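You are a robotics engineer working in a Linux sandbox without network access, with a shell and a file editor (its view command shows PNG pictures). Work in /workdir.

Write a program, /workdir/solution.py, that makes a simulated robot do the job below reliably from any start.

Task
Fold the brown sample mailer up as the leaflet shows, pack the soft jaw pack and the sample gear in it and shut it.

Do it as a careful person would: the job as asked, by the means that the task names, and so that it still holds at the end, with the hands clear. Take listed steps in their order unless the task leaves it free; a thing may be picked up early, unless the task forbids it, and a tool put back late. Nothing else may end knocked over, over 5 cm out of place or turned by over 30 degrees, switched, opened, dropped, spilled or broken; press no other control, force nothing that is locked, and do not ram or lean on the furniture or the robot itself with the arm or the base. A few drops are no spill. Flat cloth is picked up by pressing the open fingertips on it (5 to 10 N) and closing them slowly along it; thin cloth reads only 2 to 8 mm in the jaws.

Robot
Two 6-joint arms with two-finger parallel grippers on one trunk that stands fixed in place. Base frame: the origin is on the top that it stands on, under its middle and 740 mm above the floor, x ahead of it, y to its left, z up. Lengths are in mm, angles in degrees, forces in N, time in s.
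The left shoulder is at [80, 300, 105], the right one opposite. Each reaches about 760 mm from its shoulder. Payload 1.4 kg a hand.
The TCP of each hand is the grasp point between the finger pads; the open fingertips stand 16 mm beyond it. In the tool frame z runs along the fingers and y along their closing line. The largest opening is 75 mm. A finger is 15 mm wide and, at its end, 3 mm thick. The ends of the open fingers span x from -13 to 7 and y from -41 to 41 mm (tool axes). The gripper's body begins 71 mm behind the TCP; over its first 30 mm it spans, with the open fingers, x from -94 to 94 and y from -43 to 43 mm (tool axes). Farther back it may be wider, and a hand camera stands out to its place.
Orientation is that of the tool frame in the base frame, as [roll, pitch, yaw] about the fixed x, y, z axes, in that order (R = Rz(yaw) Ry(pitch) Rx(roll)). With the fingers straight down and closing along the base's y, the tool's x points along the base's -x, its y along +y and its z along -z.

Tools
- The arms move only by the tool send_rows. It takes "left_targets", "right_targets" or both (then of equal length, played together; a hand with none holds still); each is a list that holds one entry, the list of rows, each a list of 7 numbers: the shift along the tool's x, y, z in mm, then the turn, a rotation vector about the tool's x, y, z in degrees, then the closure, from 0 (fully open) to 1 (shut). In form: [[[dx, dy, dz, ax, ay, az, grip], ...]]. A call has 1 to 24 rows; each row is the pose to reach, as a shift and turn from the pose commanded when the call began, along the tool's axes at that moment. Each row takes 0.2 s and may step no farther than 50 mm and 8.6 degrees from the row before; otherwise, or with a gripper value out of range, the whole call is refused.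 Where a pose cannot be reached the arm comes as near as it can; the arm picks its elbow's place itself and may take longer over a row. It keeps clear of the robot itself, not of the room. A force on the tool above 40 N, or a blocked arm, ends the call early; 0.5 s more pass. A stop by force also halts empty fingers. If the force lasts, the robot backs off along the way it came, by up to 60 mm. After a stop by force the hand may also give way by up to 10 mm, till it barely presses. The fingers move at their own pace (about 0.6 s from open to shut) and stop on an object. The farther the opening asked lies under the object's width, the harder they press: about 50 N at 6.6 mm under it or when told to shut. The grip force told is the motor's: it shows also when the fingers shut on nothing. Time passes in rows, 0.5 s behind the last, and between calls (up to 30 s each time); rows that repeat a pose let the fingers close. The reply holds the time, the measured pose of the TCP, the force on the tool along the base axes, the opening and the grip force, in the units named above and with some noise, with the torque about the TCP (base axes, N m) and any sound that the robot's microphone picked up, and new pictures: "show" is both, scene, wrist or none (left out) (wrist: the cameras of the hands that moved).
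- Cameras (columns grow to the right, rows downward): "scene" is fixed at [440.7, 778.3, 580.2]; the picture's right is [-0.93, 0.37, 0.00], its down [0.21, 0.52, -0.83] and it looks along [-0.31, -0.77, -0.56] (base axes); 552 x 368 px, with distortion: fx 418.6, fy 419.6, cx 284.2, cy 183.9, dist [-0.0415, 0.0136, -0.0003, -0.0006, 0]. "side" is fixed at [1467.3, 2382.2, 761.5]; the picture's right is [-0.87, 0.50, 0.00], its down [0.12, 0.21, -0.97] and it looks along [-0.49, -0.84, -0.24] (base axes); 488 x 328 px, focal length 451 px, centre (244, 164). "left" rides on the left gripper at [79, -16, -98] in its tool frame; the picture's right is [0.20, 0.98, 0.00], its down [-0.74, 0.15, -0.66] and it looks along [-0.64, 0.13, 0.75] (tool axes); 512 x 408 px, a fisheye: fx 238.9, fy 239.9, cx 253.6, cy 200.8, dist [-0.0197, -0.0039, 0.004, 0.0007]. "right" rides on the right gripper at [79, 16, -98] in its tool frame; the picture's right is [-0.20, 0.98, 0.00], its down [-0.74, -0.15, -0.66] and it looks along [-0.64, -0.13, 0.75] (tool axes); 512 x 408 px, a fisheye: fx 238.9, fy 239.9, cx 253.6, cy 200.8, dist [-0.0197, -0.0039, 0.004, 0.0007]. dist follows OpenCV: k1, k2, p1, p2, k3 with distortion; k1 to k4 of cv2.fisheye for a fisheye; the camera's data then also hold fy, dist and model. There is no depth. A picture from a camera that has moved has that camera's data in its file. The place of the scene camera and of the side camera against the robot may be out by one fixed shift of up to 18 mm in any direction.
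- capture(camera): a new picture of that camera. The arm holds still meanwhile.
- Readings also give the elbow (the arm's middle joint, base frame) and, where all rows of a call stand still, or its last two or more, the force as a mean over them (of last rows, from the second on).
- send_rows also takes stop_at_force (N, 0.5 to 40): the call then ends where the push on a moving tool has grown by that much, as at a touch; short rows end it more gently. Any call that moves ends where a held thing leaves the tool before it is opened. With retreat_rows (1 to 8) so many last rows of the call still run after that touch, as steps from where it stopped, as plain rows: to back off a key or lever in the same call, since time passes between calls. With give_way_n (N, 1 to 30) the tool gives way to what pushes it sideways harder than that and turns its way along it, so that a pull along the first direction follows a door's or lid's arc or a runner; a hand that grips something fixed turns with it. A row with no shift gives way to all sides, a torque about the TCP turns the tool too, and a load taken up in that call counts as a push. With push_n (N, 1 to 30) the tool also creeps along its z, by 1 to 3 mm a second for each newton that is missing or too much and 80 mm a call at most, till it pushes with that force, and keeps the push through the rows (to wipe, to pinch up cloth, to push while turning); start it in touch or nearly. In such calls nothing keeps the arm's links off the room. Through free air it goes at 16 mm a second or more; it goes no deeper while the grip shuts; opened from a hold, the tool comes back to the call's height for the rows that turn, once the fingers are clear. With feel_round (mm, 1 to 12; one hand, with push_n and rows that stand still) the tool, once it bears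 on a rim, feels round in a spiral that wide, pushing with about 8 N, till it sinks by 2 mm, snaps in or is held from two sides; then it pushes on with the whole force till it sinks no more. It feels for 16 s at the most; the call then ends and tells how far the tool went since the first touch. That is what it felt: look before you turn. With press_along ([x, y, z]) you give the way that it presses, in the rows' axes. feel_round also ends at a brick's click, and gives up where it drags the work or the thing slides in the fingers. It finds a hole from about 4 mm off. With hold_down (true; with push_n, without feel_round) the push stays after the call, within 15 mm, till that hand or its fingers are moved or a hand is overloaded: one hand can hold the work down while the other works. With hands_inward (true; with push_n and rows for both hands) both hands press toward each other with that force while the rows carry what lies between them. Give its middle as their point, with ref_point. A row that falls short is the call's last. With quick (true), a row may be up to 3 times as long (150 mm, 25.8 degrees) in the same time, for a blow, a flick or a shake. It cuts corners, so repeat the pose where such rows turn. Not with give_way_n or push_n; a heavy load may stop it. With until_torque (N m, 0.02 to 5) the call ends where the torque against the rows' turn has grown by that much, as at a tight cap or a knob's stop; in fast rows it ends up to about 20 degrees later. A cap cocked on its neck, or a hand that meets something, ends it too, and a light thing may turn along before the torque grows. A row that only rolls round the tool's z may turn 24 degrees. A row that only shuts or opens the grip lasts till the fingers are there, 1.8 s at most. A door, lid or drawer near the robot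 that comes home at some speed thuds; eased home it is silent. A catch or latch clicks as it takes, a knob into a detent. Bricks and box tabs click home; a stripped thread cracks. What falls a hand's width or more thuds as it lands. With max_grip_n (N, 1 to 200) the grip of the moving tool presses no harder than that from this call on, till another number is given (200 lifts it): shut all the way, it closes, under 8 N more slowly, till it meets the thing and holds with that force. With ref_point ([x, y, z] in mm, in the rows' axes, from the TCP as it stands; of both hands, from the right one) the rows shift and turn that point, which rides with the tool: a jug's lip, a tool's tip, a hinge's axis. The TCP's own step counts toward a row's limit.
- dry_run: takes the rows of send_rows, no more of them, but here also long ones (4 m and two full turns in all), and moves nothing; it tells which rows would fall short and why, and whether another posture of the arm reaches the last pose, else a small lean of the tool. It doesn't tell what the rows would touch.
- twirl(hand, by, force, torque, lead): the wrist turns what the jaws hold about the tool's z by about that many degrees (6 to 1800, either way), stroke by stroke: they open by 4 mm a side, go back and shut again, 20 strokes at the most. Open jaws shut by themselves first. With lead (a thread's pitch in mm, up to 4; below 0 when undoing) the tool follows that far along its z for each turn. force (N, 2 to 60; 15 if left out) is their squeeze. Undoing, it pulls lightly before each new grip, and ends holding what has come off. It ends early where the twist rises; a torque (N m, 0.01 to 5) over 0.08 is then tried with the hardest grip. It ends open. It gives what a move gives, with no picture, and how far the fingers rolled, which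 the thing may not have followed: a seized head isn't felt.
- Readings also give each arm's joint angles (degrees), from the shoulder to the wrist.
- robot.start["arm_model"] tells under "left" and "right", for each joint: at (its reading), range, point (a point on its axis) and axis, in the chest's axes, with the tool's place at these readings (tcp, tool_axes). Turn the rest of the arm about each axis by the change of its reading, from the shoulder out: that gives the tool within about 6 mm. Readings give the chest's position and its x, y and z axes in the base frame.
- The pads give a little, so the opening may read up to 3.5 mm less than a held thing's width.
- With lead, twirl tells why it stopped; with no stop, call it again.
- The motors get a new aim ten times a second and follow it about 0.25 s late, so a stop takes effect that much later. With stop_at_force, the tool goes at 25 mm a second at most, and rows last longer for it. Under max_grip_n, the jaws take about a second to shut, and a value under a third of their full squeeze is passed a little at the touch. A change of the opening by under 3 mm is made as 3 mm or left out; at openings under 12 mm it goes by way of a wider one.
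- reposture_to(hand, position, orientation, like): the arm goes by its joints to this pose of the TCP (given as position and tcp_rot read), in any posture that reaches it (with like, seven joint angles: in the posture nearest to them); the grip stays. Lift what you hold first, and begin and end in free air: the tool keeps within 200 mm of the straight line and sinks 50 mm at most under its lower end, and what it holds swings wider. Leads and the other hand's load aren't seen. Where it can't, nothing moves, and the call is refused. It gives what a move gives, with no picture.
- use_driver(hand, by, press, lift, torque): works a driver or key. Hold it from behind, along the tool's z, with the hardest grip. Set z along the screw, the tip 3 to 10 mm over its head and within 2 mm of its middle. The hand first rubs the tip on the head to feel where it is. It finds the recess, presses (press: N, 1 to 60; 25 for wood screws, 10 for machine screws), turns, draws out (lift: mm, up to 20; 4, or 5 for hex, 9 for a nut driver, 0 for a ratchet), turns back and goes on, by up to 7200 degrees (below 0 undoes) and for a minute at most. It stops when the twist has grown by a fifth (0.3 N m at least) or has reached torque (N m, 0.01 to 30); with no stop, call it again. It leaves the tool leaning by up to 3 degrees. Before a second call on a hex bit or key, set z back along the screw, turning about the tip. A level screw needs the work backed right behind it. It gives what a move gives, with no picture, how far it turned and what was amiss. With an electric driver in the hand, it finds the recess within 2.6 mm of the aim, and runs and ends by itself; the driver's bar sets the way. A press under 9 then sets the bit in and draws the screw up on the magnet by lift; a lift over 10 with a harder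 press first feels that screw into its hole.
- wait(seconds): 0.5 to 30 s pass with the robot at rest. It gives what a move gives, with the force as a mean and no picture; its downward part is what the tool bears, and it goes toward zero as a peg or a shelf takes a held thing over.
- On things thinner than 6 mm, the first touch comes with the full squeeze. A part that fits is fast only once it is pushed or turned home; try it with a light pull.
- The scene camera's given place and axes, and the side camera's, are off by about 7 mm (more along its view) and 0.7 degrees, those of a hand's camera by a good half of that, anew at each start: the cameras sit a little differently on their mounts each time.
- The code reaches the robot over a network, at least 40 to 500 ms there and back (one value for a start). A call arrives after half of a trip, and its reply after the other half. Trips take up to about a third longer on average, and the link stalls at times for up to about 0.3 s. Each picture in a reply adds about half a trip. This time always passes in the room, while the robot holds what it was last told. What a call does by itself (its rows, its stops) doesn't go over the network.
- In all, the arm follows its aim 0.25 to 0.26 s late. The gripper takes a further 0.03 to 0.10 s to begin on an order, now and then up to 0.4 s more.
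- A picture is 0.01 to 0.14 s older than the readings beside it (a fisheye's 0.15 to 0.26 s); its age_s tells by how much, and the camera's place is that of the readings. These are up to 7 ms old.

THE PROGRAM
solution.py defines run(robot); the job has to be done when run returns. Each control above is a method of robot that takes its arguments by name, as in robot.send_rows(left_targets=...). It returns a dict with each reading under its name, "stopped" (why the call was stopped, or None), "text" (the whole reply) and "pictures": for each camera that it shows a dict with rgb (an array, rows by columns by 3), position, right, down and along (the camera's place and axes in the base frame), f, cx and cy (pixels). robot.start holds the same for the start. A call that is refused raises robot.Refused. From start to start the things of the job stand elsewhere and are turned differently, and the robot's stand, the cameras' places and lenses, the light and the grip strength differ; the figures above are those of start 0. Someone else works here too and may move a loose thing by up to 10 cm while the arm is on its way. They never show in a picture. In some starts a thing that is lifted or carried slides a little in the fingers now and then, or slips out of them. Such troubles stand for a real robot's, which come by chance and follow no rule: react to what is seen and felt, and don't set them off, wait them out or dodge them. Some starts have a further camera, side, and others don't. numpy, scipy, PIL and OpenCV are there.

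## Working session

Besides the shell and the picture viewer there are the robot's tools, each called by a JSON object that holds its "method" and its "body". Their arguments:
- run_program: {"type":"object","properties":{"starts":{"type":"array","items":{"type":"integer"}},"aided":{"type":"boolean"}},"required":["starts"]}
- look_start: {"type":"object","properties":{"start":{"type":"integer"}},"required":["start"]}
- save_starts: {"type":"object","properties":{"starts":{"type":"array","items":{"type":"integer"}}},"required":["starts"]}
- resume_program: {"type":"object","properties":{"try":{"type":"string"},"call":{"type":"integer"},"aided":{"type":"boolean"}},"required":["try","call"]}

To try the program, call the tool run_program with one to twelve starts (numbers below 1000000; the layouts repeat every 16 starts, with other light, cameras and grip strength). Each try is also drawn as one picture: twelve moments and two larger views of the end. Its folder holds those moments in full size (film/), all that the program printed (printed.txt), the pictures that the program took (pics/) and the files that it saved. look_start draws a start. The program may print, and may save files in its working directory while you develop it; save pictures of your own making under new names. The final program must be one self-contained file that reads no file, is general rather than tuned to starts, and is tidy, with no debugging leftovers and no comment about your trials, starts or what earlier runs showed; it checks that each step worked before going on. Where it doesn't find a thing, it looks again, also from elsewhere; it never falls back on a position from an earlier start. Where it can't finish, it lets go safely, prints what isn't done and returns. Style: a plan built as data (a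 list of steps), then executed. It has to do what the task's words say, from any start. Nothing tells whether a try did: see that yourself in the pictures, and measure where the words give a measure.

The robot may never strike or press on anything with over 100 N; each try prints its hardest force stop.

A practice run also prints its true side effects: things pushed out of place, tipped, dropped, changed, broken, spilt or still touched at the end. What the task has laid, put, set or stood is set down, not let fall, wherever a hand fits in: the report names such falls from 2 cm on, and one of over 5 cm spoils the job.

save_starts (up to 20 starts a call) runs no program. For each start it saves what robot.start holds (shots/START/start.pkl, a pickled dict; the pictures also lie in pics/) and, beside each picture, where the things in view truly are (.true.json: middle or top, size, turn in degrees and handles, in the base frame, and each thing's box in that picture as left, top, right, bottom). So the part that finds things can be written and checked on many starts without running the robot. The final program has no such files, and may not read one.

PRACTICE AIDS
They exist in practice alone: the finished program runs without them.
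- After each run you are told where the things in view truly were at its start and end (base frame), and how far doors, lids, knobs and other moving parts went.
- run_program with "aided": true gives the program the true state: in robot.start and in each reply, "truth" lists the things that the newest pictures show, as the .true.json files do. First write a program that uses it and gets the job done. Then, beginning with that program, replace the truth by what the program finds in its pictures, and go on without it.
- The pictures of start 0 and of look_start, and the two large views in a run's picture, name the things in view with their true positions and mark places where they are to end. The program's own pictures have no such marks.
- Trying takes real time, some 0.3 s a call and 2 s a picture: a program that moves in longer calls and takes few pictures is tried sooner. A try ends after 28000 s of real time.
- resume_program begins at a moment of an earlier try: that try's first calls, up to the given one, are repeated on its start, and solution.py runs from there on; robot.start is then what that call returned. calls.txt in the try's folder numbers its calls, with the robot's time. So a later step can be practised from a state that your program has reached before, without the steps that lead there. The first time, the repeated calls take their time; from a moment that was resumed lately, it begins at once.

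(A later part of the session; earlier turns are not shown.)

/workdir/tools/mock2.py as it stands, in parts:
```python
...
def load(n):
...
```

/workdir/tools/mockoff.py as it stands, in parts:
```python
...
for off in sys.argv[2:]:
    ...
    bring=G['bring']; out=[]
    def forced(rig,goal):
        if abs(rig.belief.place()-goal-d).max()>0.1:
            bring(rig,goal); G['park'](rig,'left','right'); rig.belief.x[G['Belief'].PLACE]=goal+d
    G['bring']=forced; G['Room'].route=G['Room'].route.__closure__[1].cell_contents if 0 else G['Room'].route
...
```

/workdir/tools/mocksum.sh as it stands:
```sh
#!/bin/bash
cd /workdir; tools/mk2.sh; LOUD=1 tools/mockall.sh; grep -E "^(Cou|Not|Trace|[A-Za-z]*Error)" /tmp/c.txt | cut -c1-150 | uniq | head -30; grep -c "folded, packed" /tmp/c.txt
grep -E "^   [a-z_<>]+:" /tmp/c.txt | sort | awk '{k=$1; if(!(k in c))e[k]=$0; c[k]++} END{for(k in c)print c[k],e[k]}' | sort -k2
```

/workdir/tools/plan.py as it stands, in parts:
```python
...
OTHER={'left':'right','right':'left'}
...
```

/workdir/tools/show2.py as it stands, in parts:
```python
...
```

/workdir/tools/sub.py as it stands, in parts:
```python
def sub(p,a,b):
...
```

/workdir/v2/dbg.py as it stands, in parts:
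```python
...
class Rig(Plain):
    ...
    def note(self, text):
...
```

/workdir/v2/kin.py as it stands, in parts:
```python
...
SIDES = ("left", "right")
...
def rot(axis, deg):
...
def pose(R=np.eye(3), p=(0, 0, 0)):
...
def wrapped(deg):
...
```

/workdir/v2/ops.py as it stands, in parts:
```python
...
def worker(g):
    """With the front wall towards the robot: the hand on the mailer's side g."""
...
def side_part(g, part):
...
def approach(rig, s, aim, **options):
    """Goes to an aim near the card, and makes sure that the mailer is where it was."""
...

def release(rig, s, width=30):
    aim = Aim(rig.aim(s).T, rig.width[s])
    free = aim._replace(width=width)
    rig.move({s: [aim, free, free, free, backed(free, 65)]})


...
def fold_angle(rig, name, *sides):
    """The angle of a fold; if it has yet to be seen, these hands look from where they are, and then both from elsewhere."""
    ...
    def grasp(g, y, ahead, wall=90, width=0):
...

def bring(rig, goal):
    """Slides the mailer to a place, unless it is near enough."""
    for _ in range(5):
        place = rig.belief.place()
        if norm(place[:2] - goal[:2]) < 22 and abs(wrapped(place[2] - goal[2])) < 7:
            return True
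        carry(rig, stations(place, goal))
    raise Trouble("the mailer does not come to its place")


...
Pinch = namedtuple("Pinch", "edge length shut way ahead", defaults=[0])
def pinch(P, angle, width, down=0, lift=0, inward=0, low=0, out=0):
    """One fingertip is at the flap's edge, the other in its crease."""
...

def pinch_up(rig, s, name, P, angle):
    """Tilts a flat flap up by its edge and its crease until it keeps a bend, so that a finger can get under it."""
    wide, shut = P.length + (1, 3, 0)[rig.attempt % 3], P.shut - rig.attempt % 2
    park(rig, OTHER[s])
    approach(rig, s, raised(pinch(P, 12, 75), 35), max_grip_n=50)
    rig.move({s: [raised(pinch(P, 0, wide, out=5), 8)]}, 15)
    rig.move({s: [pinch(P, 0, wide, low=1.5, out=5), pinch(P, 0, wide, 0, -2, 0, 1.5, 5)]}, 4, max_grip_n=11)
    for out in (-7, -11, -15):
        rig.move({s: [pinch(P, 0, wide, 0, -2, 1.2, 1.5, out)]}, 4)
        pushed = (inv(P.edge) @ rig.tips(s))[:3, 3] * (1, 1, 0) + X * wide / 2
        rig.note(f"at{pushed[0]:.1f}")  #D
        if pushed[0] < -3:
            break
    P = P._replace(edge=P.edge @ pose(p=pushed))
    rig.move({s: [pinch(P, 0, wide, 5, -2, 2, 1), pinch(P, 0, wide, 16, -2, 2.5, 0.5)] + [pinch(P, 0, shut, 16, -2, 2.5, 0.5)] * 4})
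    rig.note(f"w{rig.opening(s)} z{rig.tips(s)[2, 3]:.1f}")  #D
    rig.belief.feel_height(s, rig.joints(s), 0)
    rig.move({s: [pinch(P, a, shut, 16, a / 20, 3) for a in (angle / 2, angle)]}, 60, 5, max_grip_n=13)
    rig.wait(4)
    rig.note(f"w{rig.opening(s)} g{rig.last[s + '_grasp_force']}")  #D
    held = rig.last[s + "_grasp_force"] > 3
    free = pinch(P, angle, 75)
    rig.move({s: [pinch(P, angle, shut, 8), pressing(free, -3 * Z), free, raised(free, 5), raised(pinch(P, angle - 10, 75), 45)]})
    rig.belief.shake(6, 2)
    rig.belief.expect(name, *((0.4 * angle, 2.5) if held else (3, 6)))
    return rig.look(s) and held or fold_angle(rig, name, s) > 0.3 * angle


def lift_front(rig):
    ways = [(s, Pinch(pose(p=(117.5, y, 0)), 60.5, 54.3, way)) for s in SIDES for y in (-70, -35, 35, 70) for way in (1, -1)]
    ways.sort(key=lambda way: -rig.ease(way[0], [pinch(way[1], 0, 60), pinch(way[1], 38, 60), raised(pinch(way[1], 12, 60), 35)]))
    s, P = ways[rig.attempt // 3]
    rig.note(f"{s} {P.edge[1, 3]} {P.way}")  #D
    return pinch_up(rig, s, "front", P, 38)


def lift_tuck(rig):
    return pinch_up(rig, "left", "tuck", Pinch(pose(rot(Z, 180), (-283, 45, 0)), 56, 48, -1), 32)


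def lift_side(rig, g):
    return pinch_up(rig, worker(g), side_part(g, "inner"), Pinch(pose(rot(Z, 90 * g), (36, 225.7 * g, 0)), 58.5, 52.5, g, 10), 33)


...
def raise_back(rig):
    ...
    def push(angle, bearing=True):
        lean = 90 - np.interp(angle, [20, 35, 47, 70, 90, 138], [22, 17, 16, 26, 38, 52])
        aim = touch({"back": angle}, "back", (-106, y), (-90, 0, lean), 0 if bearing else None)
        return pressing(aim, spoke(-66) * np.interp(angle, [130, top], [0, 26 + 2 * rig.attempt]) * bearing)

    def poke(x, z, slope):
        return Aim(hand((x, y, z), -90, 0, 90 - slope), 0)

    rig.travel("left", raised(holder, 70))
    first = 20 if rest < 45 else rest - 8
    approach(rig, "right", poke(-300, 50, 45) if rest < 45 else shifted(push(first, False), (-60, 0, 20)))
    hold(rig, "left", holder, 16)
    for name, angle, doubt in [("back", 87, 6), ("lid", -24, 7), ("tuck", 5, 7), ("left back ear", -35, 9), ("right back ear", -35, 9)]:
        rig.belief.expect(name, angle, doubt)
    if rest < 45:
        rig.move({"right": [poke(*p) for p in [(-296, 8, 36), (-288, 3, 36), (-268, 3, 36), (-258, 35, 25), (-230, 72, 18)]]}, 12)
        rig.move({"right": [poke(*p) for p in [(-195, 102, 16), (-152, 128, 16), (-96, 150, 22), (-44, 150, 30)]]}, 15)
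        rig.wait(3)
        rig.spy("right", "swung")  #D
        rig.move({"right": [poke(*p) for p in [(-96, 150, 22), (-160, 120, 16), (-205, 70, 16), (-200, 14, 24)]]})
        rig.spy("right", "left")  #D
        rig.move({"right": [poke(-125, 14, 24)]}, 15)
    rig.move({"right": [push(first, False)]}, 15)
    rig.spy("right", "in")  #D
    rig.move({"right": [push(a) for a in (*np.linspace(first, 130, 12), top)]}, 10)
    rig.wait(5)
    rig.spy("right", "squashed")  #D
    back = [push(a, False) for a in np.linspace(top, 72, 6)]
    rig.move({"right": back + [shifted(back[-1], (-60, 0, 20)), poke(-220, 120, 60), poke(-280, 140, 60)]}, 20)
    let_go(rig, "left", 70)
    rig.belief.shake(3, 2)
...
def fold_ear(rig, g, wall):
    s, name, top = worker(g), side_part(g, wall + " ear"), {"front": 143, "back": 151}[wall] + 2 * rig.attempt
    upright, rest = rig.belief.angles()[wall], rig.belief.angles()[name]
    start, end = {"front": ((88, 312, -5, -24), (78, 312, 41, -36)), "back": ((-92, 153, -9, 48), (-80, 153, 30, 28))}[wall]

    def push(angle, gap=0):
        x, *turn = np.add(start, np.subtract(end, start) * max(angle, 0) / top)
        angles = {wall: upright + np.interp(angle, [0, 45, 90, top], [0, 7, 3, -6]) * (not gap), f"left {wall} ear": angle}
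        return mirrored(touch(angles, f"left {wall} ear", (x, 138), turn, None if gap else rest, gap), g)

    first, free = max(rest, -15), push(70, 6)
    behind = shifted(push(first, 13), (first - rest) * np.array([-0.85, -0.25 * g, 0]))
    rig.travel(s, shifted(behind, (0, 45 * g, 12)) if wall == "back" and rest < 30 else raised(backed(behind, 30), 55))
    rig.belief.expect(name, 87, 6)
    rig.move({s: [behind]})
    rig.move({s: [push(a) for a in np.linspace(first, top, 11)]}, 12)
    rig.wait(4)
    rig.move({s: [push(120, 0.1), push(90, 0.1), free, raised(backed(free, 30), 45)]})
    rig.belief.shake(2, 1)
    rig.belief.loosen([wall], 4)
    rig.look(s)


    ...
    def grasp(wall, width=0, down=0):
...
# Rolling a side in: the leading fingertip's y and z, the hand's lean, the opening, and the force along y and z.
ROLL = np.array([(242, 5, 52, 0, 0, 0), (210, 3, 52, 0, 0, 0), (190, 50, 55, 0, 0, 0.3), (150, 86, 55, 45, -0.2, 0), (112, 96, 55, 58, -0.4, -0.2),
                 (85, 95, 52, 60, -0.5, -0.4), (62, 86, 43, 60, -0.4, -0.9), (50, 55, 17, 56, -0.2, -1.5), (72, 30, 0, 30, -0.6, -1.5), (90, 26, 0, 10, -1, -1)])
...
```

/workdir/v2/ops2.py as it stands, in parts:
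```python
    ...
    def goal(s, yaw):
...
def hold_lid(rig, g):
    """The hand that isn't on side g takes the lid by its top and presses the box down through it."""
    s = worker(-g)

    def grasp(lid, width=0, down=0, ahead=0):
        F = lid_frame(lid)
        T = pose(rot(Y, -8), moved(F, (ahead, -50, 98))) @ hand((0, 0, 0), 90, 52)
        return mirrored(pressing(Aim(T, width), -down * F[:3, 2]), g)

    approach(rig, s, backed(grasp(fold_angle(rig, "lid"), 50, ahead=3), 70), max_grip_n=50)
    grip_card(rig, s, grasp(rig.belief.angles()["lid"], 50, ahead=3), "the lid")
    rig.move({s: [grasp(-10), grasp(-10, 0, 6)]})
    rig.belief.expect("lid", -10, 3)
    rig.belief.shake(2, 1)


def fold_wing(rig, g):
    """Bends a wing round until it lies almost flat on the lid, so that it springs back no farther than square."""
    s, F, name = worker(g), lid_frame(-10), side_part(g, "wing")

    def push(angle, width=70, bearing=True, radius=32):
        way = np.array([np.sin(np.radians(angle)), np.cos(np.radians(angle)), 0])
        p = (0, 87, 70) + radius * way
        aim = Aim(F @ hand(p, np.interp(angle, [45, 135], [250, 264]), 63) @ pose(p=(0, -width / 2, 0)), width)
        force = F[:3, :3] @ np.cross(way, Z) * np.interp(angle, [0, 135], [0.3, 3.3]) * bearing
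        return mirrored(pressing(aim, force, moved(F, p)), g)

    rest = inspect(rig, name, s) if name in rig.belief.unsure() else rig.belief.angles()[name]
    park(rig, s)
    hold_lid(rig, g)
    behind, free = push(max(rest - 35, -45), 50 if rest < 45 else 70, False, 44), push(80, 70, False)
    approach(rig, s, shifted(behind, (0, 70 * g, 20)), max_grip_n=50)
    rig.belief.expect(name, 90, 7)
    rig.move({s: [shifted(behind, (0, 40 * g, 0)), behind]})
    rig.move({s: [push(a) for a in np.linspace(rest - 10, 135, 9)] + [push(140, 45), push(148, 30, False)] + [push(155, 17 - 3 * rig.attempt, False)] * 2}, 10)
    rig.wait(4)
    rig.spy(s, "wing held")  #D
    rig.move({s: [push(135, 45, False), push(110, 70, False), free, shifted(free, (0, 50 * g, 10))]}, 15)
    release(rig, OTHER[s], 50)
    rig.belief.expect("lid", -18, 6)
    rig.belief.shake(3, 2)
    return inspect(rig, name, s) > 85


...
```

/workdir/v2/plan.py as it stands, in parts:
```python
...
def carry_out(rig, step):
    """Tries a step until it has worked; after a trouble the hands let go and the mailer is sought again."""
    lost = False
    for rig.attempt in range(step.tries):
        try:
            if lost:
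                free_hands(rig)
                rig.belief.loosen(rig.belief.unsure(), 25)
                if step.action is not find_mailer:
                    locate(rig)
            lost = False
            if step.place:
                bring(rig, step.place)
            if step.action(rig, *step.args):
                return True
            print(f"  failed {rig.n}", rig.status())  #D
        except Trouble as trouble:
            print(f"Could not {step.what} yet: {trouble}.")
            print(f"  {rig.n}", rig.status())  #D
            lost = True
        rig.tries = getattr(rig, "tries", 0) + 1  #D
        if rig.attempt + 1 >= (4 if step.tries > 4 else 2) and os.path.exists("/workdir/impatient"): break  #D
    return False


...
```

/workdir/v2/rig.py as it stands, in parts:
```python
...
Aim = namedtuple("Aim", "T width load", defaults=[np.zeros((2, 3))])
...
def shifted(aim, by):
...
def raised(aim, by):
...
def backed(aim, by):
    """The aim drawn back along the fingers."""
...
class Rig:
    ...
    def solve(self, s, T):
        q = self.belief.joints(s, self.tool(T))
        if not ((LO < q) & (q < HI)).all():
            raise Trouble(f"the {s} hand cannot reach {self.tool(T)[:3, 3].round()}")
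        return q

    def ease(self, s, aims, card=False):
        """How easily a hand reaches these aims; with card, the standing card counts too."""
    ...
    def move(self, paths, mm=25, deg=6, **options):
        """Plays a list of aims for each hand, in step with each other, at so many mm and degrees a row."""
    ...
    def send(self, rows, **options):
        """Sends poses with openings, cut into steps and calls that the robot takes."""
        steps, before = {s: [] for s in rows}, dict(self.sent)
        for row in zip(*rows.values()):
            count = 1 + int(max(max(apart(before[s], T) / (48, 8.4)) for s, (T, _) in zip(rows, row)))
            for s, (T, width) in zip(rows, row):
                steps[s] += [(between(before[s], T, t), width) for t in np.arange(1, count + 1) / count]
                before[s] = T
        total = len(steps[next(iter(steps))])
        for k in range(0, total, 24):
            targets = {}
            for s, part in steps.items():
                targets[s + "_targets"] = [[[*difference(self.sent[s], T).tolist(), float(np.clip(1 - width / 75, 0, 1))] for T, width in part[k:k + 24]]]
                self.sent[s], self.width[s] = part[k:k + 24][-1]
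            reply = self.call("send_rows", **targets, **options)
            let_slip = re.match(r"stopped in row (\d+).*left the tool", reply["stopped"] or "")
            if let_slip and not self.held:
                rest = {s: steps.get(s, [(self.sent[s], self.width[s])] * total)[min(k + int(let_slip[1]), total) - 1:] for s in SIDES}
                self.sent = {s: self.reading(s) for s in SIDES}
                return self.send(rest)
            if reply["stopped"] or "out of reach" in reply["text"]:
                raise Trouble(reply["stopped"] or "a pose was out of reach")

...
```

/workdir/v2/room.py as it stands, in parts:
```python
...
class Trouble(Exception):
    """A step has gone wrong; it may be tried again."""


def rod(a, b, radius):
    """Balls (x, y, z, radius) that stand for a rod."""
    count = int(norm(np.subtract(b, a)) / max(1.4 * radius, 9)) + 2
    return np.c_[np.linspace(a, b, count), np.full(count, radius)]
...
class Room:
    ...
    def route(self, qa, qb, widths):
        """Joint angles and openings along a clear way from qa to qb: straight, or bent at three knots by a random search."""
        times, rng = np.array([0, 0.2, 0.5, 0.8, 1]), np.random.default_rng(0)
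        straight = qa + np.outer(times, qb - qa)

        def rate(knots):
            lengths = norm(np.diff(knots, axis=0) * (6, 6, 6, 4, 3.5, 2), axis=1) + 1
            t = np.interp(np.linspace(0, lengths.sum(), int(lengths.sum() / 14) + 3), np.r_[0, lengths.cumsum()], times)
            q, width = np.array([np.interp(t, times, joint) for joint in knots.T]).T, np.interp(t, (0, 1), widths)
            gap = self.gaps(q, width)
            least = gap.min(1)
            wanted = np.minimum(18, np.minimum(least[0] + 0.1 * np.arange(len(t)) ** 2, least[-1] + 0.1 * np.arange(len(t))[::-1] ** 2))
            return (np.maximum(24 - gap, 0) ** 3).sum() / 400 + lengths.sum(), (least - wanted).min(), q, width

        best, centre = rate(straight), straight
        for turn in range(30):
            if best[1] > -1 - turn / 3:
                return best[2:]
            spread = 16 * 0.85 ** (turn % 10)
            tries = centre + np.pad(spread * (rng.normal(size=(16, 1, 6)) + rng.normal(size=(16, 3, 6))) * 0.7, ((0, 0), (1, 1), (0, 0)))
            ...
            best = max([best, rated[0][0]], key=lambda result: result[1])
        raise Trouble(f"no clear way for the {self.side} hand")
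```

```bash
cd /workdir && python3 - <<'E'
exec(open('tools/sub.py').read())
sub('ops.py','(78, 312, 41, -36)','(78, 299, 46, -26)')
sub('ops.py','''def release(rig, s, width=30):
    aim = Aim(rig.aim(s).T, rig.width[s])
    free = aim._replace(width=width)
    rig.move({s: [aim, free, free, free, backed(free, 65)]})''','''def release(rig, s, width=30, away=None):
    """Opens the fingers and draws them back, or shifts them away."""
    aim = Aim(rig.aim(s).T, rig.width[s])
    free = aim._replace(width=width)
    rig.move({s: [aim, free, free, free, backed(free, 65) if away is None else shifted(free, away)]})''')
sub('ops2.py','''    approach(rig, s, backed(grasp(fold_angle(rig, "lid"), 50, ahead=3), 70), max_grip_n=50)''','''    approach(rig, s, shifted(grasp(fold_angle(rig, "lid"), 50, ahead=3), (-5, -50 * g, 14)), max_grip_n=50)''')
sub('ops2.py','''    release(rig, OTHER[s], 50)''','''    release(rig, OTHER[s], 50, (-5, -50 * g, 14))''')
sub('ops.py','ROLL = np.array([(242, 5, 52, 0, 0, 0), (210, 3, 52, 0, 0, 0),','ROLL = np.array([(242, 5, 48, 0, 0, 0), (210, 3, 49, 0, 0, 0),')
sub('ops.py','np.interp(angle, [20, 35, 47, 70, 90, 138], [22, 17, 16, 26, 38, 52])','np.interp(angle, [32, 47, 70, 90, 138], [22, 18, 26, 38, 52])')
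sub('ops.py','first = 20 if rest < 45','first = 32 if rest < 45')
sub('ops.py','(-205, 70, 16), (-200, 14, 24)]]','(-205, 70, 16), (-200, 22, 22)]]')
sub('ops.py','''        rig.move({"right": [poke(-125, 14, 24)]}, 15)
''','')
# pinch: choose hand and place by ease
sub('ops.py','''def pinch_up(rig, s, name, P, angle):
    """Tilts a flat flap up by its edge and its crease until it keeps a bend, so that a finger can get under it."""
''','''def pinch_up(rig, name, ways, angle):
    """Tilts a flat flap up by its edge and its crease until it keeps a bend, so that a finger can get under it; ways are hands with pinches."""
    ways = sorted(ways, key=lambda way: -rig.ease(way[0], [pinch(way[1], 0, 60), pinch(way[1], angle, 60), raised(pinch(way[1], 12, 60), 35)]))
    s, P = ways[rig.attempt // 3 % len(ways)]
    rig.note(f"{s} {P.edge[:2, 3]} {P.way}")  #D
''')
sub('ops.py','''    ways = [(s, Pinch(pose(p=(117.5, y, 0)), 60.5, 54.3, way)) for s in SIDES for y in (-70, -35, 35, 70) for way in (1, -1)]
    ways.sort(key=lambda way: -rig.ease(way[0], [pinch(way[1], 0, 60), pinch(way[1], 38, 60), raised(pinch(way[1], 12, 60), 35)]))
    s, P = ways[rig.attempt // 3]
    rig.note(f"{s} {P.edge[1, 3]} {P.way}")  #D
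    return pinch_up(rig, s, "front", P, 38)''','''    return pinch_up(rig, "front", [(s, Pinch(pose(p=(117.5, y, 0)), 60.5, 54.3, way)) for s in SIDES for y in (-70, -35, 35, 70) for way in (1, -1)], 38)''')
sub('ops.py','''    return pinch_up(rig, "left", "tuck", Pinch(pose(rot(Z, 180), (-283, 45, 0)), 56, 48, -1), 32)''','''    return pinch_up(rig, "tuck", [("right", Pinch(pose(rot(Z, 180), (-283, y, 0)), 56, 48, 1, 8)) for y in (-30, 0, 30)], 32)''')
sub('ops.py','''    return pinch_up(rig, worker(g), side_part(g, "inner"), Pinch(pose(rot(Z, 90 * g), (36, 225.7 * g, 0)), 58.5, 52.5, g, 10), 33)''','''    return pinch_up(rig, side_part(g, "inner"), [(worker(g), Pinch(pose(rot(Z, 90 * g), (36, 225.7 * g, 0)), 58.5, 52.5, g, 10))], 33)''')
sub('ops.py','''def bring(rig, goal):
    """Slides the mailer to a place, unless it is near enough."""
    for _ in range(5):
        place = rig.belief.place()
        if norm(place[:2] - goal[:2]) < 22 and abs(wrapped(place[2] - goal[2])) < 7:''','''def bring(rig, goal, mm):
    """Slides the mailer to a place, unless it is within so many mm of it and a third as many degrees."""
    for _ in range(5):
        place = rig.belief.place()
        if norm(place[:2] - goal[:2]) < mm and abs(wrapped(place[2] - goal[2])) < mm / 3:''')
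sub('room.py','''    """A step has gone wrong; it may be tried again."""
''','''    """A step has gone wrong; it may be tried again."""


class OutOfReach(Trouble):
    """An arm cannot get to where a step needs it."""
''')
sub('room.py','raise Trouble(f"no clear way','raise OutOfReach(f"no clear way')
sub('rig.py','raise Trouble(f"the {s} hand cannot reach','raise OutOfReach(f"the {s} hand cannot reach')
sub('rig.py','''            if reply["stopped"] or "out of reach" in reply["text"]:
                raise Trouble(reply["stopped"] or "a pose was out of reach")''','''            if reply["stopped"]:
                raise Trouble(reply["stopped"])
            if "out of reach" in reply["text"]:
                raise OutOfReach("a pose was out of reach")''')
sub('plan.py','''    lost = False
    for rig.attempt''','''    lost, slack = False, 18
    for rig.attempt''')
sub('plan.py','bring(rig, step.place)','bring(rig, step.place, slack)')
sub('plan.py','''            lost = True
''','''            lost, slack = True, 7 if isinstance(trouble, OutOfReach) else 18
''')
E
sed -i 's/def forced(rig,goal):/def forced(rig,goal,mm):/; s/bring(rig,goal); G/bring(rig,goal,mm); G/' tools/mockoff.py; tools/mocksum.sh; export OMP_NUM_THREADS=1; (python3 tools/mockoff.py 3 18,0,0 -18,0,0 0,18,0 0,-18,0 0,0,6 0,0,-6 13,13,5 > /tmp/o1.txt 2>&1 &) ; python3 tools/mockoff.py 3 13,13,-5 13,-13,5 13,-13,-5 -13,13,5 -13,13,-5 -13,-13,5 -13,-13,-5 > /tmp/o2.txt 2>&1; sleep 8; cat /tmp/o1.txt /tmp/o2.txt
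```

```text
16
16    bring>carry:1201 {'lq6': 7}
16    bring>carry:1205 {'lq6': 6}
15    carry_out>roll_side:1461 {'rbody': (1, 3)}
15    carry_out>roll_side:1462 {'rbody': (-1, 3)}
19    go_watch>travel:826 {'lq4': 4}
1    put_down>put_down:1574 {'rq4': 1}
18,0,0 []
-18,0,0 []
0,18,0 []
0,-18,0 []
0,0,6 []
0,0,-6 []
13,13,5 []
13,13,-5 []
13,-13,5 []
13,-13,-5 []
-13,13,5 []
-13,13,-5 []
-13,-13,5 []
-13,-13,-5 []
```

```bash
cd /workdir && ls *.txt impatient
```

```text
impatient
ls: cannot access '*.txt': No such file or directory
```

{"method": "run_program", "body": {"starts": [7,10], "aided": true}}

```text
start 7: the program ran to its end; ended at 903 s after 441 calls; force stops 2, the hardest at 40 N; side effects: none; picture: runs/075_start7/film.png
truly, at the start (base frame, mm): brown sample mailer middle [292.0, -7.0, 2.0], turned 81.0 degrees; soft jaw pack middle [275.0, 300.0, 10.0], turned -173.0 degrees; brown sample mailer inside top [288.0, -6.0, 3.0], turned 81.0 degrees; sample gear middle [257.0, -308.0, 9.0], turned -96.0 degrees; brown sample mailer right inner wall middle [321.0, 187.0, 2.0], turned to 0.0 degrees (shut 90.0, open 0.0); brown sample mailer right wall top middle [316.0, 154.0, 2.0], turned to 0.0 degrees (shut 90.0, open 0.0); brown sample mailer left front ear middle [359.0, -138.0, 2.0], turned to -0.0 degrees (shut 90.0, open 0.0); brown sample mailer left inner wall middle [263.0, -201.0, 2.0], turned to 0.0 degrees (shut 90.0, open 0.0); brown sample mailer left wall top middle [268.0, -168.0, 2.0], turned to 0.0 degrees (shut 90.0, open 0.0); brown sample mailer right outer wall middle [311.0, 121.0, 2.0], turned to -0.0 degrees (shut 90.0, open 0.0); brown sample mailer right front ear middle [395.0, 99.0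, 2.0], turned to -0.0 degrees (shut 90.0, open 0.0); brown sample mailer left outer wall middle [273.0, -135.0, 2.0], turned to -0.0 degrees (shut 90.0, open 0.0); thumb nut middle [315.0, -488.0, 7.0], turned 90.0 degrees; thumb nut middle [250.0, -488.0, 7.0], turned 90.0 degrees; brown sample mailer right back ear middle [225.0, 124.0, 2.0], turned to 0.0 degrees (shut 90.0, open 0.0); knurled work stop middle [210.0, 485.0, 7.0], turned 90.0 degrees
truly, at the end (base frame, mm): brown sample mailer middle [290.0, -2.0, 2.0], turned -91.0 degrees; soft jaw pack middle [294.0, 29.0, 13.0], turned 178.0 degrees; brown sample mailer inside top [294.0, -2.0, 3.0], turned -91.0 degrees; sample gear middle [295.0, -35.0, 12.0], turned -22.0 degrees; brown sample mailer right wall top middle [288.0, -97.0, 63.0], turned to 82.0 degrees (shut 90.0, open 0.0); thumb nut middle [315.0, -488.0, 7.0], turned 90.0 degrees; brown sample mailer left wall top middle [291.0, 93.0, 63.0], turned to 89.9 degrees (shut 90.0, open 0.0); thumb nut middle [250.0, -488.0, 7.0], turned 90.0 degrees; brown sample mailer right outer wall middle [288.0, -101.0, 32.0], turned to 89.6 degrees (shut 90.0, open 0.0); brown sample mailer left outer wall middle [292.0, 96.0, 32.0], turned to 89.5 degrees (shut 90.0, open 0.0); brown sample mailer right inner wall middle [288.0, -94.0, 33.0], turned to 97.2 degrees (shut 90.0, open 0.0); knurled work stop middle [210.0, 485.0, 7.0], turned 90.0 degrees; brown sample mailer left inner wall middle [291.0, 89.0, 33.0], turned to 89.4 degrees (shut 90.0, open 0.0); brown sample mailer left lid wing middle [292.0, 84.0, 38.0], turned to 90.6 degrees (shut 90.0, open 0.0); ribbed hand grip middle [165.0, -479.0, 24.0], turned 90.0 degrees; knob holder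 middle [165.0, -478.0, 4.0], turned 90.0 degrees
truly, parts that move: brown sample mailer right inner wall turns from 90 (shut) to 0 (open) degrees: 0 at the start, 0 to 109 on the way, 97.2 at the end; brown sample mailer right wall top turns from 90 (shut) to 0 (open) degrees: 0 at the start, -1.4 to 98 on the way, 82 at the end; brown sample mailer left front ear turns from 90 (shut) to 0 (open) degrees: -0 at the start, -0 to 151.3 on the way, 89.5 at the end; brown sample mailer left inner wall turns from 90 (shut) to 0 (open) degrees: 0 at the start, 0 to 110.4 on the way, 89.4 at the end; brown sample mailer left wall top turns from 90 (shut) to 0 (open) degrees: 0 at the start, -0.8 to 91.3 on the way, 89.9 at the end; brown sample mailer right outer wall turns from 90 (shut) to 0 (open) degrees: -0 at the start, -0.2 to 90.4 on the way, 89.6 at the end; brown sample mailer right front ear turns from 90 (shut) to 0 (open) degrees: -0 at the start, -0 to 149.3 on the way, 89.5 at the end; brown sample mailer left outer wall turns from 90 (shut) to 0 (open) degrees: -0 at the start, -0.2 to 90.4 on the way, 89.5 at the end
.8 rt=84 ri=75 rbe=89 
   218 squeezed l(17,-93,30) e(-1,2,4) w8.5 rt=71 ri=109 
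   220 pressed l(-27,-88,7) e(3,7,-5) w13.3 lfe=93 lbe=95 
   222 pushed l(-28,-88,8) e(2,7,-4) w10.5  223!stopped in row 2 (left hand): the force on the tool passed its limit a 
   227 pushed l(-32,-83,14) e(0,3,1) w20.7 rt=68 ri=101 
   229 squeezed l(-26,-89,19) e(4,6,1) w8.8 rt=71 ri=110 
   231 pressed l(-20,-90,3) e(10,5,-9) w12.9 ri=108 
   233 pushed l(-21,-91,4) e(9,4,-8) w8.5 lbe=93 
   235 squeezed l(-26,-91,16) e(4,4,-2) w8.5  
   237 pressed l(-24,-93,7) e(6,2,-5) w12.6  
   239 pushed l(-24,-93,7) e(6,2,-5) w8.5 
11@285 front=87 lbe=86 ro=90 rt=91 ri=88 
   261 righted r(-20,96,21) e(1,-1,-4) w2.4 back=90 lbe=90 
   267 clamped r(1,97,14) e(3,0,0) w2.4 lfe=88 walls 86.6 89.3 
   272 roll5 l(29,-103,70) e(2,0,-1) w58.5  
   274 roll9 l(20,-91,25) e(2,4,-1) w21.8  
   276 squeezed l(19,-95,25) e(1,-0,-1) w8.5  277!heard: click, click 
   278 pressed l(-25,-96,7) e(5,-1,-5) w12.2 rt=91 ri=89 
   280 pushed l(-25,-96,7) e(5,-1,-5) w8.5 
12@321 front=89 lt=82[90] li=98[90] walls 89.4 89.4 
   296 roll5 r(28,104,70) e(1,0,-2) w60.9 lo=90 lt=9 li=23 lbe=90 
   298 roll9 r(19,90,29) e(1,-5,3) w21.8 lt=98 li=63 
   300 squeezed r(20,90,29) e(2,-5,3) w18.0 lt=85 li=79 301!stopped in row 6 (right hand): the held thing left the tool; the comma 
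   303 pressed r(-22,84,18) e(8,-11,6) w12.2 front=85 li=106 
   305 pushed r(-22,85,19) e(8,-10,7) w9.2 li=109 306!stopped in row 2 (right hand): the force on the tool passed its limit  
   310 pushed r(-30,84,22) e(-0,1,0) w18.4  
   312 squeezed r(-29,87,20) e(1,-8,2) w8.5 back=87 313!heard: click, click 
   314 pressed r(-19,94,2) e(11,-1,-10) w12.6 li=99 
   316 pushed r(-19,93,2) e(11,-2,-10) w8.5 
13@340 pack 0.86 [-2. -3.] pack 0.85 [-1.  0.] z50 w44.9 inside 0.75
14@361 gear 0.95 [-1.  7.] gear 0.96 [1. 2.] z51 w51.3 inside 0.88
15@377 tuck=9[13] lw=91 shifted [6. 0. 1.] 0.51 
   373 wing held r(-61,61,132) e(3,2,-1) w17.3 back=91 lid=-10 tuck=3 lw=160
16@402 tuck=9[13] rw=91 carry right [-1, -35, 8] 2/2 
   398 wing held l(-61,-60,132) e(3,-1,-0) w17.0 tuck=2 rw=160
17@419 lid=-17 tuck=59 holder [ -7.8 -96.9  61.2] 
   414 bent r(-91,10,166) e(0,-2,4) w2.4 back=87 lid=-25 tuck=104
18@441 Merr[-9.5  1.8  0.1] tilt0 back=91 lid=91 tuck=88 holder [ -7.5 -96.   61. ] 
   430 shut5 r(26,7,109) e(1,2,-0) w37.1 lid=51 tuck=112 
   432 shut7 r(33,6,87) e(-3,3,3) w37.7 lid=65
The mailer is folded, packed and shut.
real 1850s cpu 50s

start 10: the program ran to its end; ended at 140 s after 85 calls; force stops 0; side effects: none; picture: runs/075_start10/film.png
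truly, at the start (base frame, mm): brown sample mailer middle [252.0, 108.0, 2.0], turned 121.0 degrees; soft jaw pack middle [298.0, 379.0, 10.0], turned -147.0 degrees; brown sample mailer inside top [248.0, 106.0, 3.0], turned 121.0 degrees; sample gear middle [145.0, -188.0, 9.0], turned -24.0 degrees; thumb nut middle [315.0, -388.0, 7.0], turned 90.0 degrees; brown sample mailer right front ear middle [263.0, 255.0, 2.0], turned to -0.0 degrees (shut 90.0, open 0.0); brown sample mailer front wall middle [326.0, 153.0, 2.0], turned to 0.0 degrees (shut 90.0, open 0.0); thumb nut middle [250.0, -388.0, 7.0], turned 90.0 degrees; saddle clamp middle [255.0, -468.0, 8.0], turned 97.0 degrees; brown sample mailer right outer wall middle [185.0, 219.0, 2.0], turned to -0.0 degrees (shut 90.0, open 0.0); brown sample mailer right wall top middle [168.0, 248.0, 2.0], turned to 0.0 degrees (shut 90.0, open 0.0); ribbed hand grip middle [165.0, -379.0, 24.0], turned 90.0 degrees; brown sample mailer left inner wall middle [353.0, -60.0, 2.0], turned to 0.0 degrees (shut 90.0, open 0.0); brown sample mailer right inner wall middle [151.0, 276.0, 2.0], turned to 0.0 degrees (shut 90.0, open 0.0); brown sample mailer left front ear middle [387.0, 50.0, 2.0], turned to -0.0 degrees (shut 90.0, open 0.0); knob holder middle [165.0, -378.0, 4.0], turned 90.0 degrees
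truly, at the end (base frame, mm): brown sample mailer middle [252.0, 108.0, 2.0], turned 121.0 degrees; soft jaw pack middle [298.0, 379.0, 10.0], turned -147.0 degrees; brown sample mailer inside top [248.0, 106.0, 3.0], turned 121.0 degrees; sample gear middle [145.0, -188.0, 9.0], turned -24.0 degrees; brown sample mailer left lid wing middle [160.0, -75.0, 2.0], turned to 0.0 degrees (shut 90.0, open 0.0); brown sample mailer right front ear middle [263.0, 255.0, 2.0], turned to -0.0 degrees (shut 90.0, open 0.0); brown sample mailer left back ear middle [240.0, -39.0, 2.0], turned to 0.0 degrees (shut 90.0, open 0.0); ribbed hand grip middle [165.0, -379.0, 24.0], turned 90.0 degrees; knob holder middle [165.0, -378.0, 4.0], turned 90.0 degrees; brown sample mailer tuck flap middle [34.0, -23.0, 2.0], turned to -0.0 degrees (shut 90.0, open 0.0); brown sample mailer right wall top middle [168.0, 248.0, 2.0], turned to 0.0 degrees (shut 90.0, open 0.0); brown sample mailer right inner wall middle [151.0, 276.0, 2.0], turned to 0.0 degrees (shut 90.0, open 0.0); brown sample mailer right outer wall middle [185.0, 219.0, 2.0], turned to -0.0 degrees (shut 90.0, open 0.0); brown sample mailer lid middle [104.0, 19.0, 2.0], turned to -0.0 degrees (shut 90.0, open 0.0); thumb nut middle [250.0, -388.0, 7.0], turned 90.0 degrees; brown sample mailer front wall middle [326.0, 153.0, 2.0], turned to 0.0 degrees (shut 90.0, open 0.0)
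truly, parts that move: brown sample mailer right front ear turns from 90 (shut) to 0 (open) degrees: -0 at the start, -0 to -0 on the way, -0 at the end; brown sample mailer front wall turns from 90 (shut) to 0 (open) degrees: 0 at the start, 0 to 0 on the way, 0 at the end; brown sample mailer right outer wall turns from 90 (shut) to 0 (open) degrees: -0 at the start, -0 to -0 on the way, -0 at the end; brown sample mailer right wall top turns from 90 (shut) to 0 (open) degrees: 0 at the start, 0 to 0 on the way, 0 at the end; brown sample mailer left inner wall turns from 90 (shut) to 0 (open) degrees: 0 at the start, 0 to 0 on the way, 0 at the end; brown sample mailer right inner wall turns from 90 (shut) to 0 (open) degrees: 0 at the start, 0 to 0 on the way, 0 at the end; brown sample mailer left front ear turns from 90 (shut) to 0 (open) degrees: -0 at the start, -0 to -0 on the way, -0 at the end; brown sample mailer right back ear turns from 90 (shut) to 0 (open) degrees: 0 at the start, 0 to 0 on the way, 0 at the end
0@26 
1@28 
Could not make room on the side of the sample gear yet: a pose was out of reach.
  38 gear 0.96 [-1.  1.] gear 0.95 [ 1. -1.] 36!right hand out of reach, approached as far as the arm can: row 2 (row 
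Could not make room on the side of the sample gear yet: a pose was out of reach.
  53 gear 0.95 [1. 1.] gear 0.95 [0. 0.] 51!right hand out of reach, approached as far as the arm can: row 2 (row 
Could not make room on the side of the sample gear yet: a pose was out of reach.
  68 gear 0.95 [-1.  1.] gear 0.94 [1. 0.] 66!right hand out of reach, approached as far as the arm can: row 2 (row 
Could not make room on the side of the sample gear yet: a pose was out of reach.
  83 gear 0.96 [-1.  2.] gear 0.95 [1. 0.] 81!right hand out of reach, approached as far as the arm can: row 2 (row 
Not done: make room on the side of the sample gear; lift the front wall; stand the front wall up; lift the tuck flap; stand the back wall up; lift the edge of the first side; lift the edge of the second side; fold in the ears of the second side; fold in the ears of the first side; roll in the first side; roll in the second side; pack the soft jaw pack; pack the sample gear; fold in the first wing; fold in the second wing; bend the tuck flap; shut the lid.
real 248s cpu 9s
```

View /workdir/runs/075_start7/film.png

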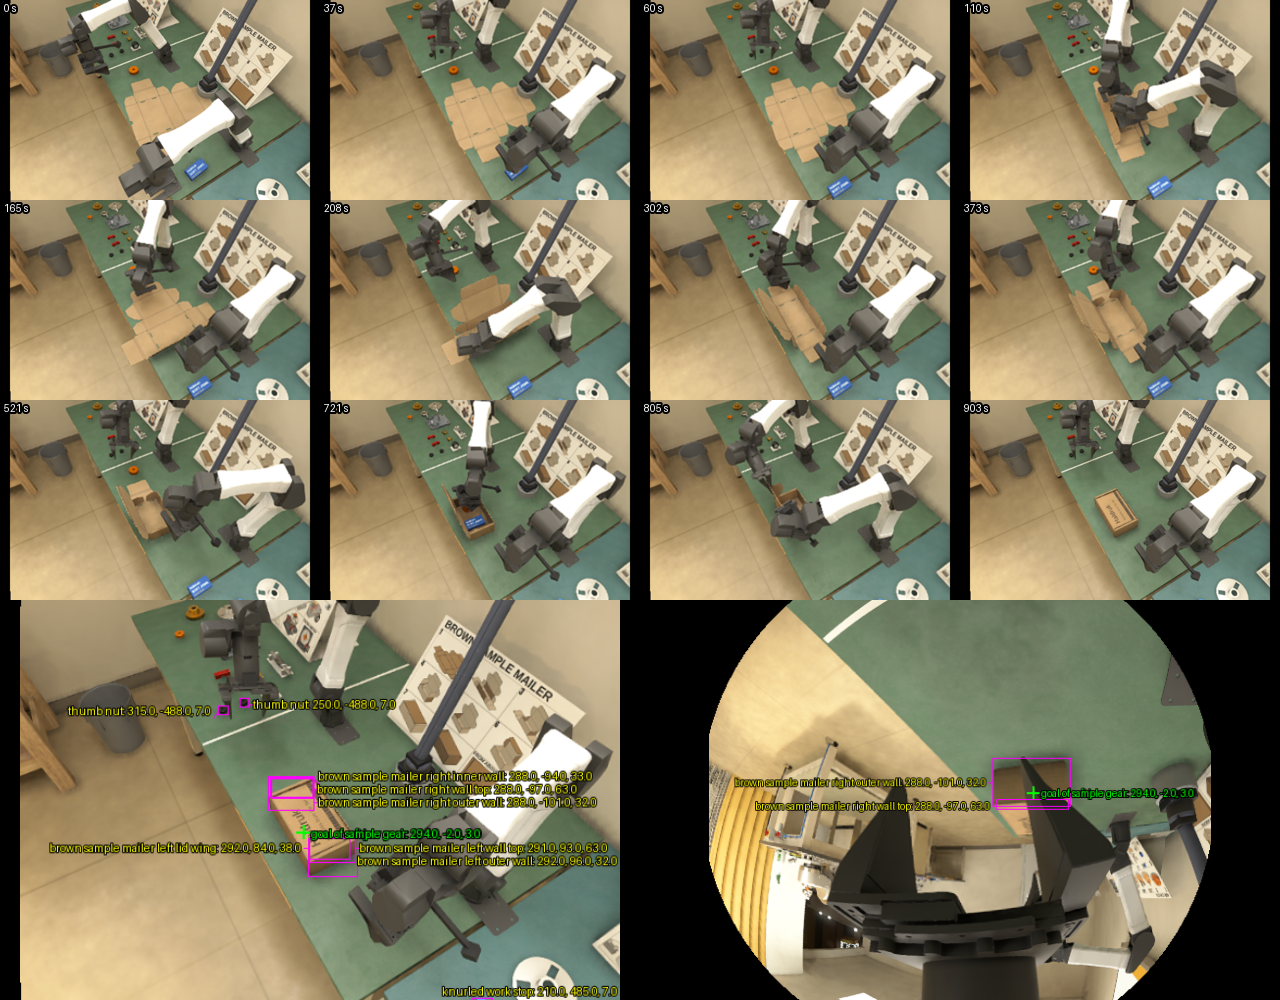

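```bash
cd /workdir; head -n 32 runs/075_start7/printed.txt | cut -c1-250; python3 tools/trace.py 75_10 29 40 | cut -c1-420; python3 - <<'E'
import pickle
L=pickle.load(open('/workdir/runs/075_start10/log.pkl','rb'))
for l in L:
    if l['n'] in (35,36): print(l['d']['text'][:900], l['d'].get('right_joint angles'), l['goal']['right'])
E
```

```text
0@26 
1@40 pack 0.88 [-3. -6.] pack 0.85 [0. 0.] aside [290. 360.   0.]
2@43 
3@54 front=17 right [117.5 -70. ] 1 at-2.2 at-6.5 w60.9 z-1.4 w56.4 g14.8
4@68 front=74 
   61 butt r(73,-50,5) e(-4,-0,-0) w75.1 front=20 
   63 50 r(56,-52,31) e(-4,-2,-1) w75.1 front=49
5@89 tuck=14 carry left [-1, -45, 20] 26/26 right [-283.    0.] 1 at0.2 at-4.9 w55.1 z-0.6 w50.7 g12.7
6@111 back=82[88] lid=-16[-23] tuck=13[5?] lbe=-28[-14] rbe=-28[-35?] rw=-5[0] 
   98 swung r(-46,-54,149) e(-2,1,-1) w0.0 back=89 lid=8 tuck=16 
   100 left r(-201,-53,20) e(-1,2,-2) w0.0 back=44 lid=1 
   102 in r(-100,-56,24) e(1,-1,-0) w0.0  
   105 squashed r(-19,-52,22) e(-6,3,-2) w0.0 back=147 lid=-35 tuck=13 lbe=-28 rbe=-28 rw=-5
7@138 back=77 tuck=13 lbe=-12 ri=13 rbe=-12 rw=-1 carry left [-1, 35, 8] 15/23 carry right [-1, -35, 8] 5/5 left [  36.  -225.7] -1 at-4.8 w57.8 z-0.2 w57.1 g13.8
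8@150 Merr[-10.6   0.3  -0. ] tilt0 li=11 right [ 36.  225.7] 1 at-1.9 at-12.8 w53.0 z-0.5 w52.7 g5.2 shifted [ 0. 18. -3.] 0.55
9@170 front=64 back=70 lfe=86 lbe=85
10@190 back=64 rfe=87 rbe=92
  failed 244 Merr[-12.    5.7   0.8] tilt0 front=87[70?] lid=-16 lfe=86 lbe=86 ro=90[50?] rt=73[35] ri=106[60?] 
   203 righted r(-21,96,19) e(0,-0,-6) w2.7 front=87 back=88 lbe=89 
   209 clamped r(1,97,12) e(3,0,-2) w2.0 back=83 lbe=87 walls 89.2 84.7 
   214 roll5 l(28,-104,71) e(1,-0,-1) w58.5 ro=90 rt=6 ri=21 rfe=90 
   216 roll9 l(18,-86,29) e(-0,9,3) w23.8 rt=84 ri=75 rbe=89 
   218 squeezed l(17,-93,30) e(-1,2,4) w8.5 rt=71 ri=109 
   220 pressed l(-27,-88,7) e(3,7,-5) w13.3 lfe=93 lbe=95 
   222 pushed l(-28,-88,8) e(2,7,-4) w10.5  223!stopped in row 2 (left hand): the force on the tool passed its limit a 
   227 pushed l(-32,-83,14) e(0,3,1) w20.7 rt=68 ri=101 
   229 squeezed l(-26,-89,19) e(4,6,1) w8.8 rt=71 ri=110 
   231 pressed l(-20,-90,3) e(10,5,-9) w12.9 ri=108 
   233 pushed l(-21,-91,4) e(9,4,-8) w8.5 lbe=93 
   235 squeezed l(-26,-91,16) e(4,4,-2) w8.5  
   237 pressed l(-24,-93,7) e(6,2,-5) w12.6  
   239 pushed l(-24,-93,7) e(6,2,-5) w8.5 
29 send l(140,140,120) e(1,-1,0) w75 g0 F(1,0,0) r(-170,-375,119) e(-1,2,-1) w75 g0 F(1,-0,0)  
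30 send r(-212,-426,125) e(-1,0,-0) w75 g0 F(0,-0,1)  
31 capt r(-212,-426,125) e(-1,0,-0) w75 g0 F(0,-0,1) M(253,108,31) true(252,108,31)
32 send r(-247,-202,71) e(-1,-1,1) w75 g0 F(-0,-1,1)  
33 capt r(-247,-202,71) e(-1,-1,1) w75 g0 F(-0,-1,1) M(253,108,31) true(252,108,31)
34 send r(-247,-201,33) e(-0,-2,-2) w75 g0 F(1,2,1)  
35 capt r(-247,-201,33) e(-0,-2,-2) w75 g0 F(1,2,1) M(253,108,31) true(252,108,31)
36 send r(-247,-201,18) e(-0,-1,12) w75 g0 F(0,1,1)   right hand out of reach, approached as far as the arm can: row 2 (row 2: the arm would meet the robot's body; short by 3.0 mm and 0.0 degrees)
37 repo  
38 repo  
39 send l(138,162,165) e(0,-1,1) w75 g0 F(1,-0,0)  
40 send r(-247,-200,69) e(-0,0,2) w75 g0 F(-0,-0,-1)  
taken None [ 68.45099722 -23.09352069 138.94544272  63.34270507  90.37607058
 -50.37236976]
time: 58.3
left_position: [295.8, 304.2, 132.7]
left_tcp_rot: [171.6, 24.9, 102.3]
left_contact_force: [0.3, -0.5, -0.1]
left_torque: [-0.02, -0.01, 0.01]
left_gripper_width: 75.0
left_grasp_force: 0.1
left_joint angles: [-7.7, -17.3, 0.0, 117.5, 68.5, 66.2, -81.1]
left_elbow: [1.9, 291.8, 357.0]
right_position: [143.9, -185.2, 37.3]
right_tcp_rot: [-179.1, 0.1, -61.3]
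right_contact_force: [-0.2, 0.7, 1.1]
right_torque: [0.02, 0.0, 0.01]
right_gripper_width: 75.0
right_grasp_force: 0.1
right_joint angles: [68.3, -22.1, 0.0, 142.4, 58.9, 90.5, -50.5]
right_elbow: [30.9, -373.8, 350.0]
right hand out of reach, approached as far as the arm can: row 2 (row 2: the arm would meet the robot's body; short by 3.0 mm and 0.0 degrees)
right joints allow a turn about the tool's z of: [20.0, 0.0]
chest position: [0.1, -0.0, 105.1]
chest axes: [[1.0, 0.0, 0.0], [0.0, 1.0, 0.0], [0.0, 0.0, 1.0]] [68.3, -22.1, 0.0, 142.4, 58.9, 90.5, -50.5] [ 68.29778638 -20.89368575 144.51783244  55.57162872  90.37653747
 -50.52558419]
```

```bash
cd /workdir && python3 tools/trace.py 75_7 103 105; python3 tools/trace.py 75_7 217 228 | cut -c1-230;  python3 tools/trace.py 75_7 299 316 | cut -c1-230; python3 tools/trace.py 73_3 135 137; python3 tools/show2.py 3 0.9 75_10 31 33 35
```

```text
103 send l(19,-55,-0) e(1,0,-3) w0 g34 F(1,-1,15) r(-21,-52,23) e(-8,3,0) w0 g1 F(-12,1,24)  
104 wait r(-19,-52,22) e(-6,3,-2) w0 g0 F(-12,-1,24)  
105 capt r(-19,-52,22) e(-6,3,-2) w0 g0 F(-12,-1,24) M(257,105,90) true(264,106,90)
217 send l(17,-93,30) e(-1,2,4) w8 g55 F(-1,3,2) r(1,98,12) e(3,2,-2) w2 g42 F(-1,0,9)  
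218 capt l(17,-93,30) e(-1,2,4) w8 g55 F(-1,3,2) M(286,8,178) true(292,6,-181)
219 send l(-27,-88,7) e(3,7,-5) w13 g3 F(-0,2,19) r(-1,98,11) e(1,2,-3) w2 g43 F(0,-1,9)  
220 capt l(-27,-88,7) e(3,7,-5) w13 g3 F(-0,2,19) M(286,8,178) true(309,-2,-190)
221 send l(-28,-88,8) e(2,7,-4) w10 g51 F(1,1,21)  
222 capt l(-28,-88,8) e(2,7,-4) w10 g51 F(1,1,21) M(286,8,178) true(309,-2,-190)
223 send l(-32,-86,13) e(-2,9,-5) w21 g1 F(1,-0,1) r(-5,98,14) e(-3,2,-0) w2 g43 F(-1,-1,1)   stopped in row 2 (left hand): the force on the tool passed its limit at 40 N (the readings are from after the stop); the commanded pose 
224 repo l(-31,-83,14) e(1,3,1) w21 g0 F(-0,2,1)  
225 repo  
226 send r(-4,98,12) e(-2,1,-2) w2 g42 F(2,2,8)  
227 capt l(-32,-83,14) e(0,3,1) w21 g1 F(-0,1,1) M(286,8,178) true(307,1,-188)
228 send l(-26,-89,19) e(4,6,1) w9 g55 F(2,1,1) r(-4,98,12) e(-2,1,-2) w2 g42 F(1,1,7)  
299 send l(60,-56,31) e(3,-3,-5) w3 g33 F(0,0,11) r(20,90,29) e(2,-5,3) w18 g51 F(2,2,2)  
300 capt r(20,90,29) e(2,-5,3) w18 g51 F(2,2,2) M(296,4,175) true(300,4,-184)
301 send l(44,-58,33) e(-14,-5,-2) w3 g34 F(-0,-0,0) r(-10,86,31) e(20,-9,19) w12 g8 F(1,-0,1)   stopped in row 6 (right hand): the held thing left the tool; the commanded pose is now the measured one
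302 send l(43,-62,31) e(-15,-9,-5) w3 g35 F(-4,0,7) r(-22,84,18) e(8,-11,6) w12 g10 F(10,2,29)  
303 capt r(-22,84,18) e(8,-11,6) w12 g10 F(10,2,29) M(296,4,175) true(331,17,-178)
304 send l(42,-62,31) e(-16,-9,-5) w3 g35 F(-4,-0,7) r(-22,85,19) e(8,-10,7) w9 g55 F(8,-2,29)  
305 capt r(-22,85,19) e(8,-10,7) w9 g55 F(8,-2,29) M(296,4,175) true(332,16,-178)
306 send l(36,-61,33) e(-21,-9,-2) w3 g33 F(1,-0,0) r(-30,83,22) e(-0,-12,4) w18 g0 F(-1,-1,1)   stopped in row 2 (right hand): the force on the tool passed its limit at 40 N (the readings are from after the stop); the commanded p
307 repo  
308 repo  
309 send l(48,-62,31) e(-10,-9,-5) w3 g33 F(-3,0,7)  
310 capt r(-30,84,22) e(-0,1,0) w18 g0 F(1,0,2) M(296,4,175) true(321,12,-182)
311 send r(-29,87,20) e(1,-8,2) w8 g55 F(2,-4,2)  
312 capt r(-29,87,20) e(1,-8,2) w8 g55 F(2,-4,2) M(296,4,175) true(320,11,-183)
313 send l(50,-60,31) e(-8,-7,-5) w3 g34 F(-3,1,8) r(-19,94,2) e(11,-1,-10) w13 g0 F(5,-1,23)   heard: click, click
314 capt r(-19,94,2) e(11,-1,-10) w13 g0 F(5,-1,23) M(296,4,175) true(316,9,-183)
315 send r(-19,93,2) e(11,-2,-10) w8 g55 F(3,-3,23)  
316 capt r(-19,93,2) e(11,-2,-10) w8 g55 F(3,-3,23) M(296,4,175) true(317,9,-184)
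135 send l(20,-54,1) e(2,1,-2) w0 g0 F(2,0,16) r(-21,-55,23) e(-8,-0,0) w0 g1 F(-13,0,26)  
136 wait r(-16,-56,16) e(-3,-1,-7) w0 g0 F(-11,0,22)  
137 capt r(-16,-56,16) e(-3,-1,-7) w0 g0 F(-11,0,22) M(265,109,89) true(259,108,89)
```

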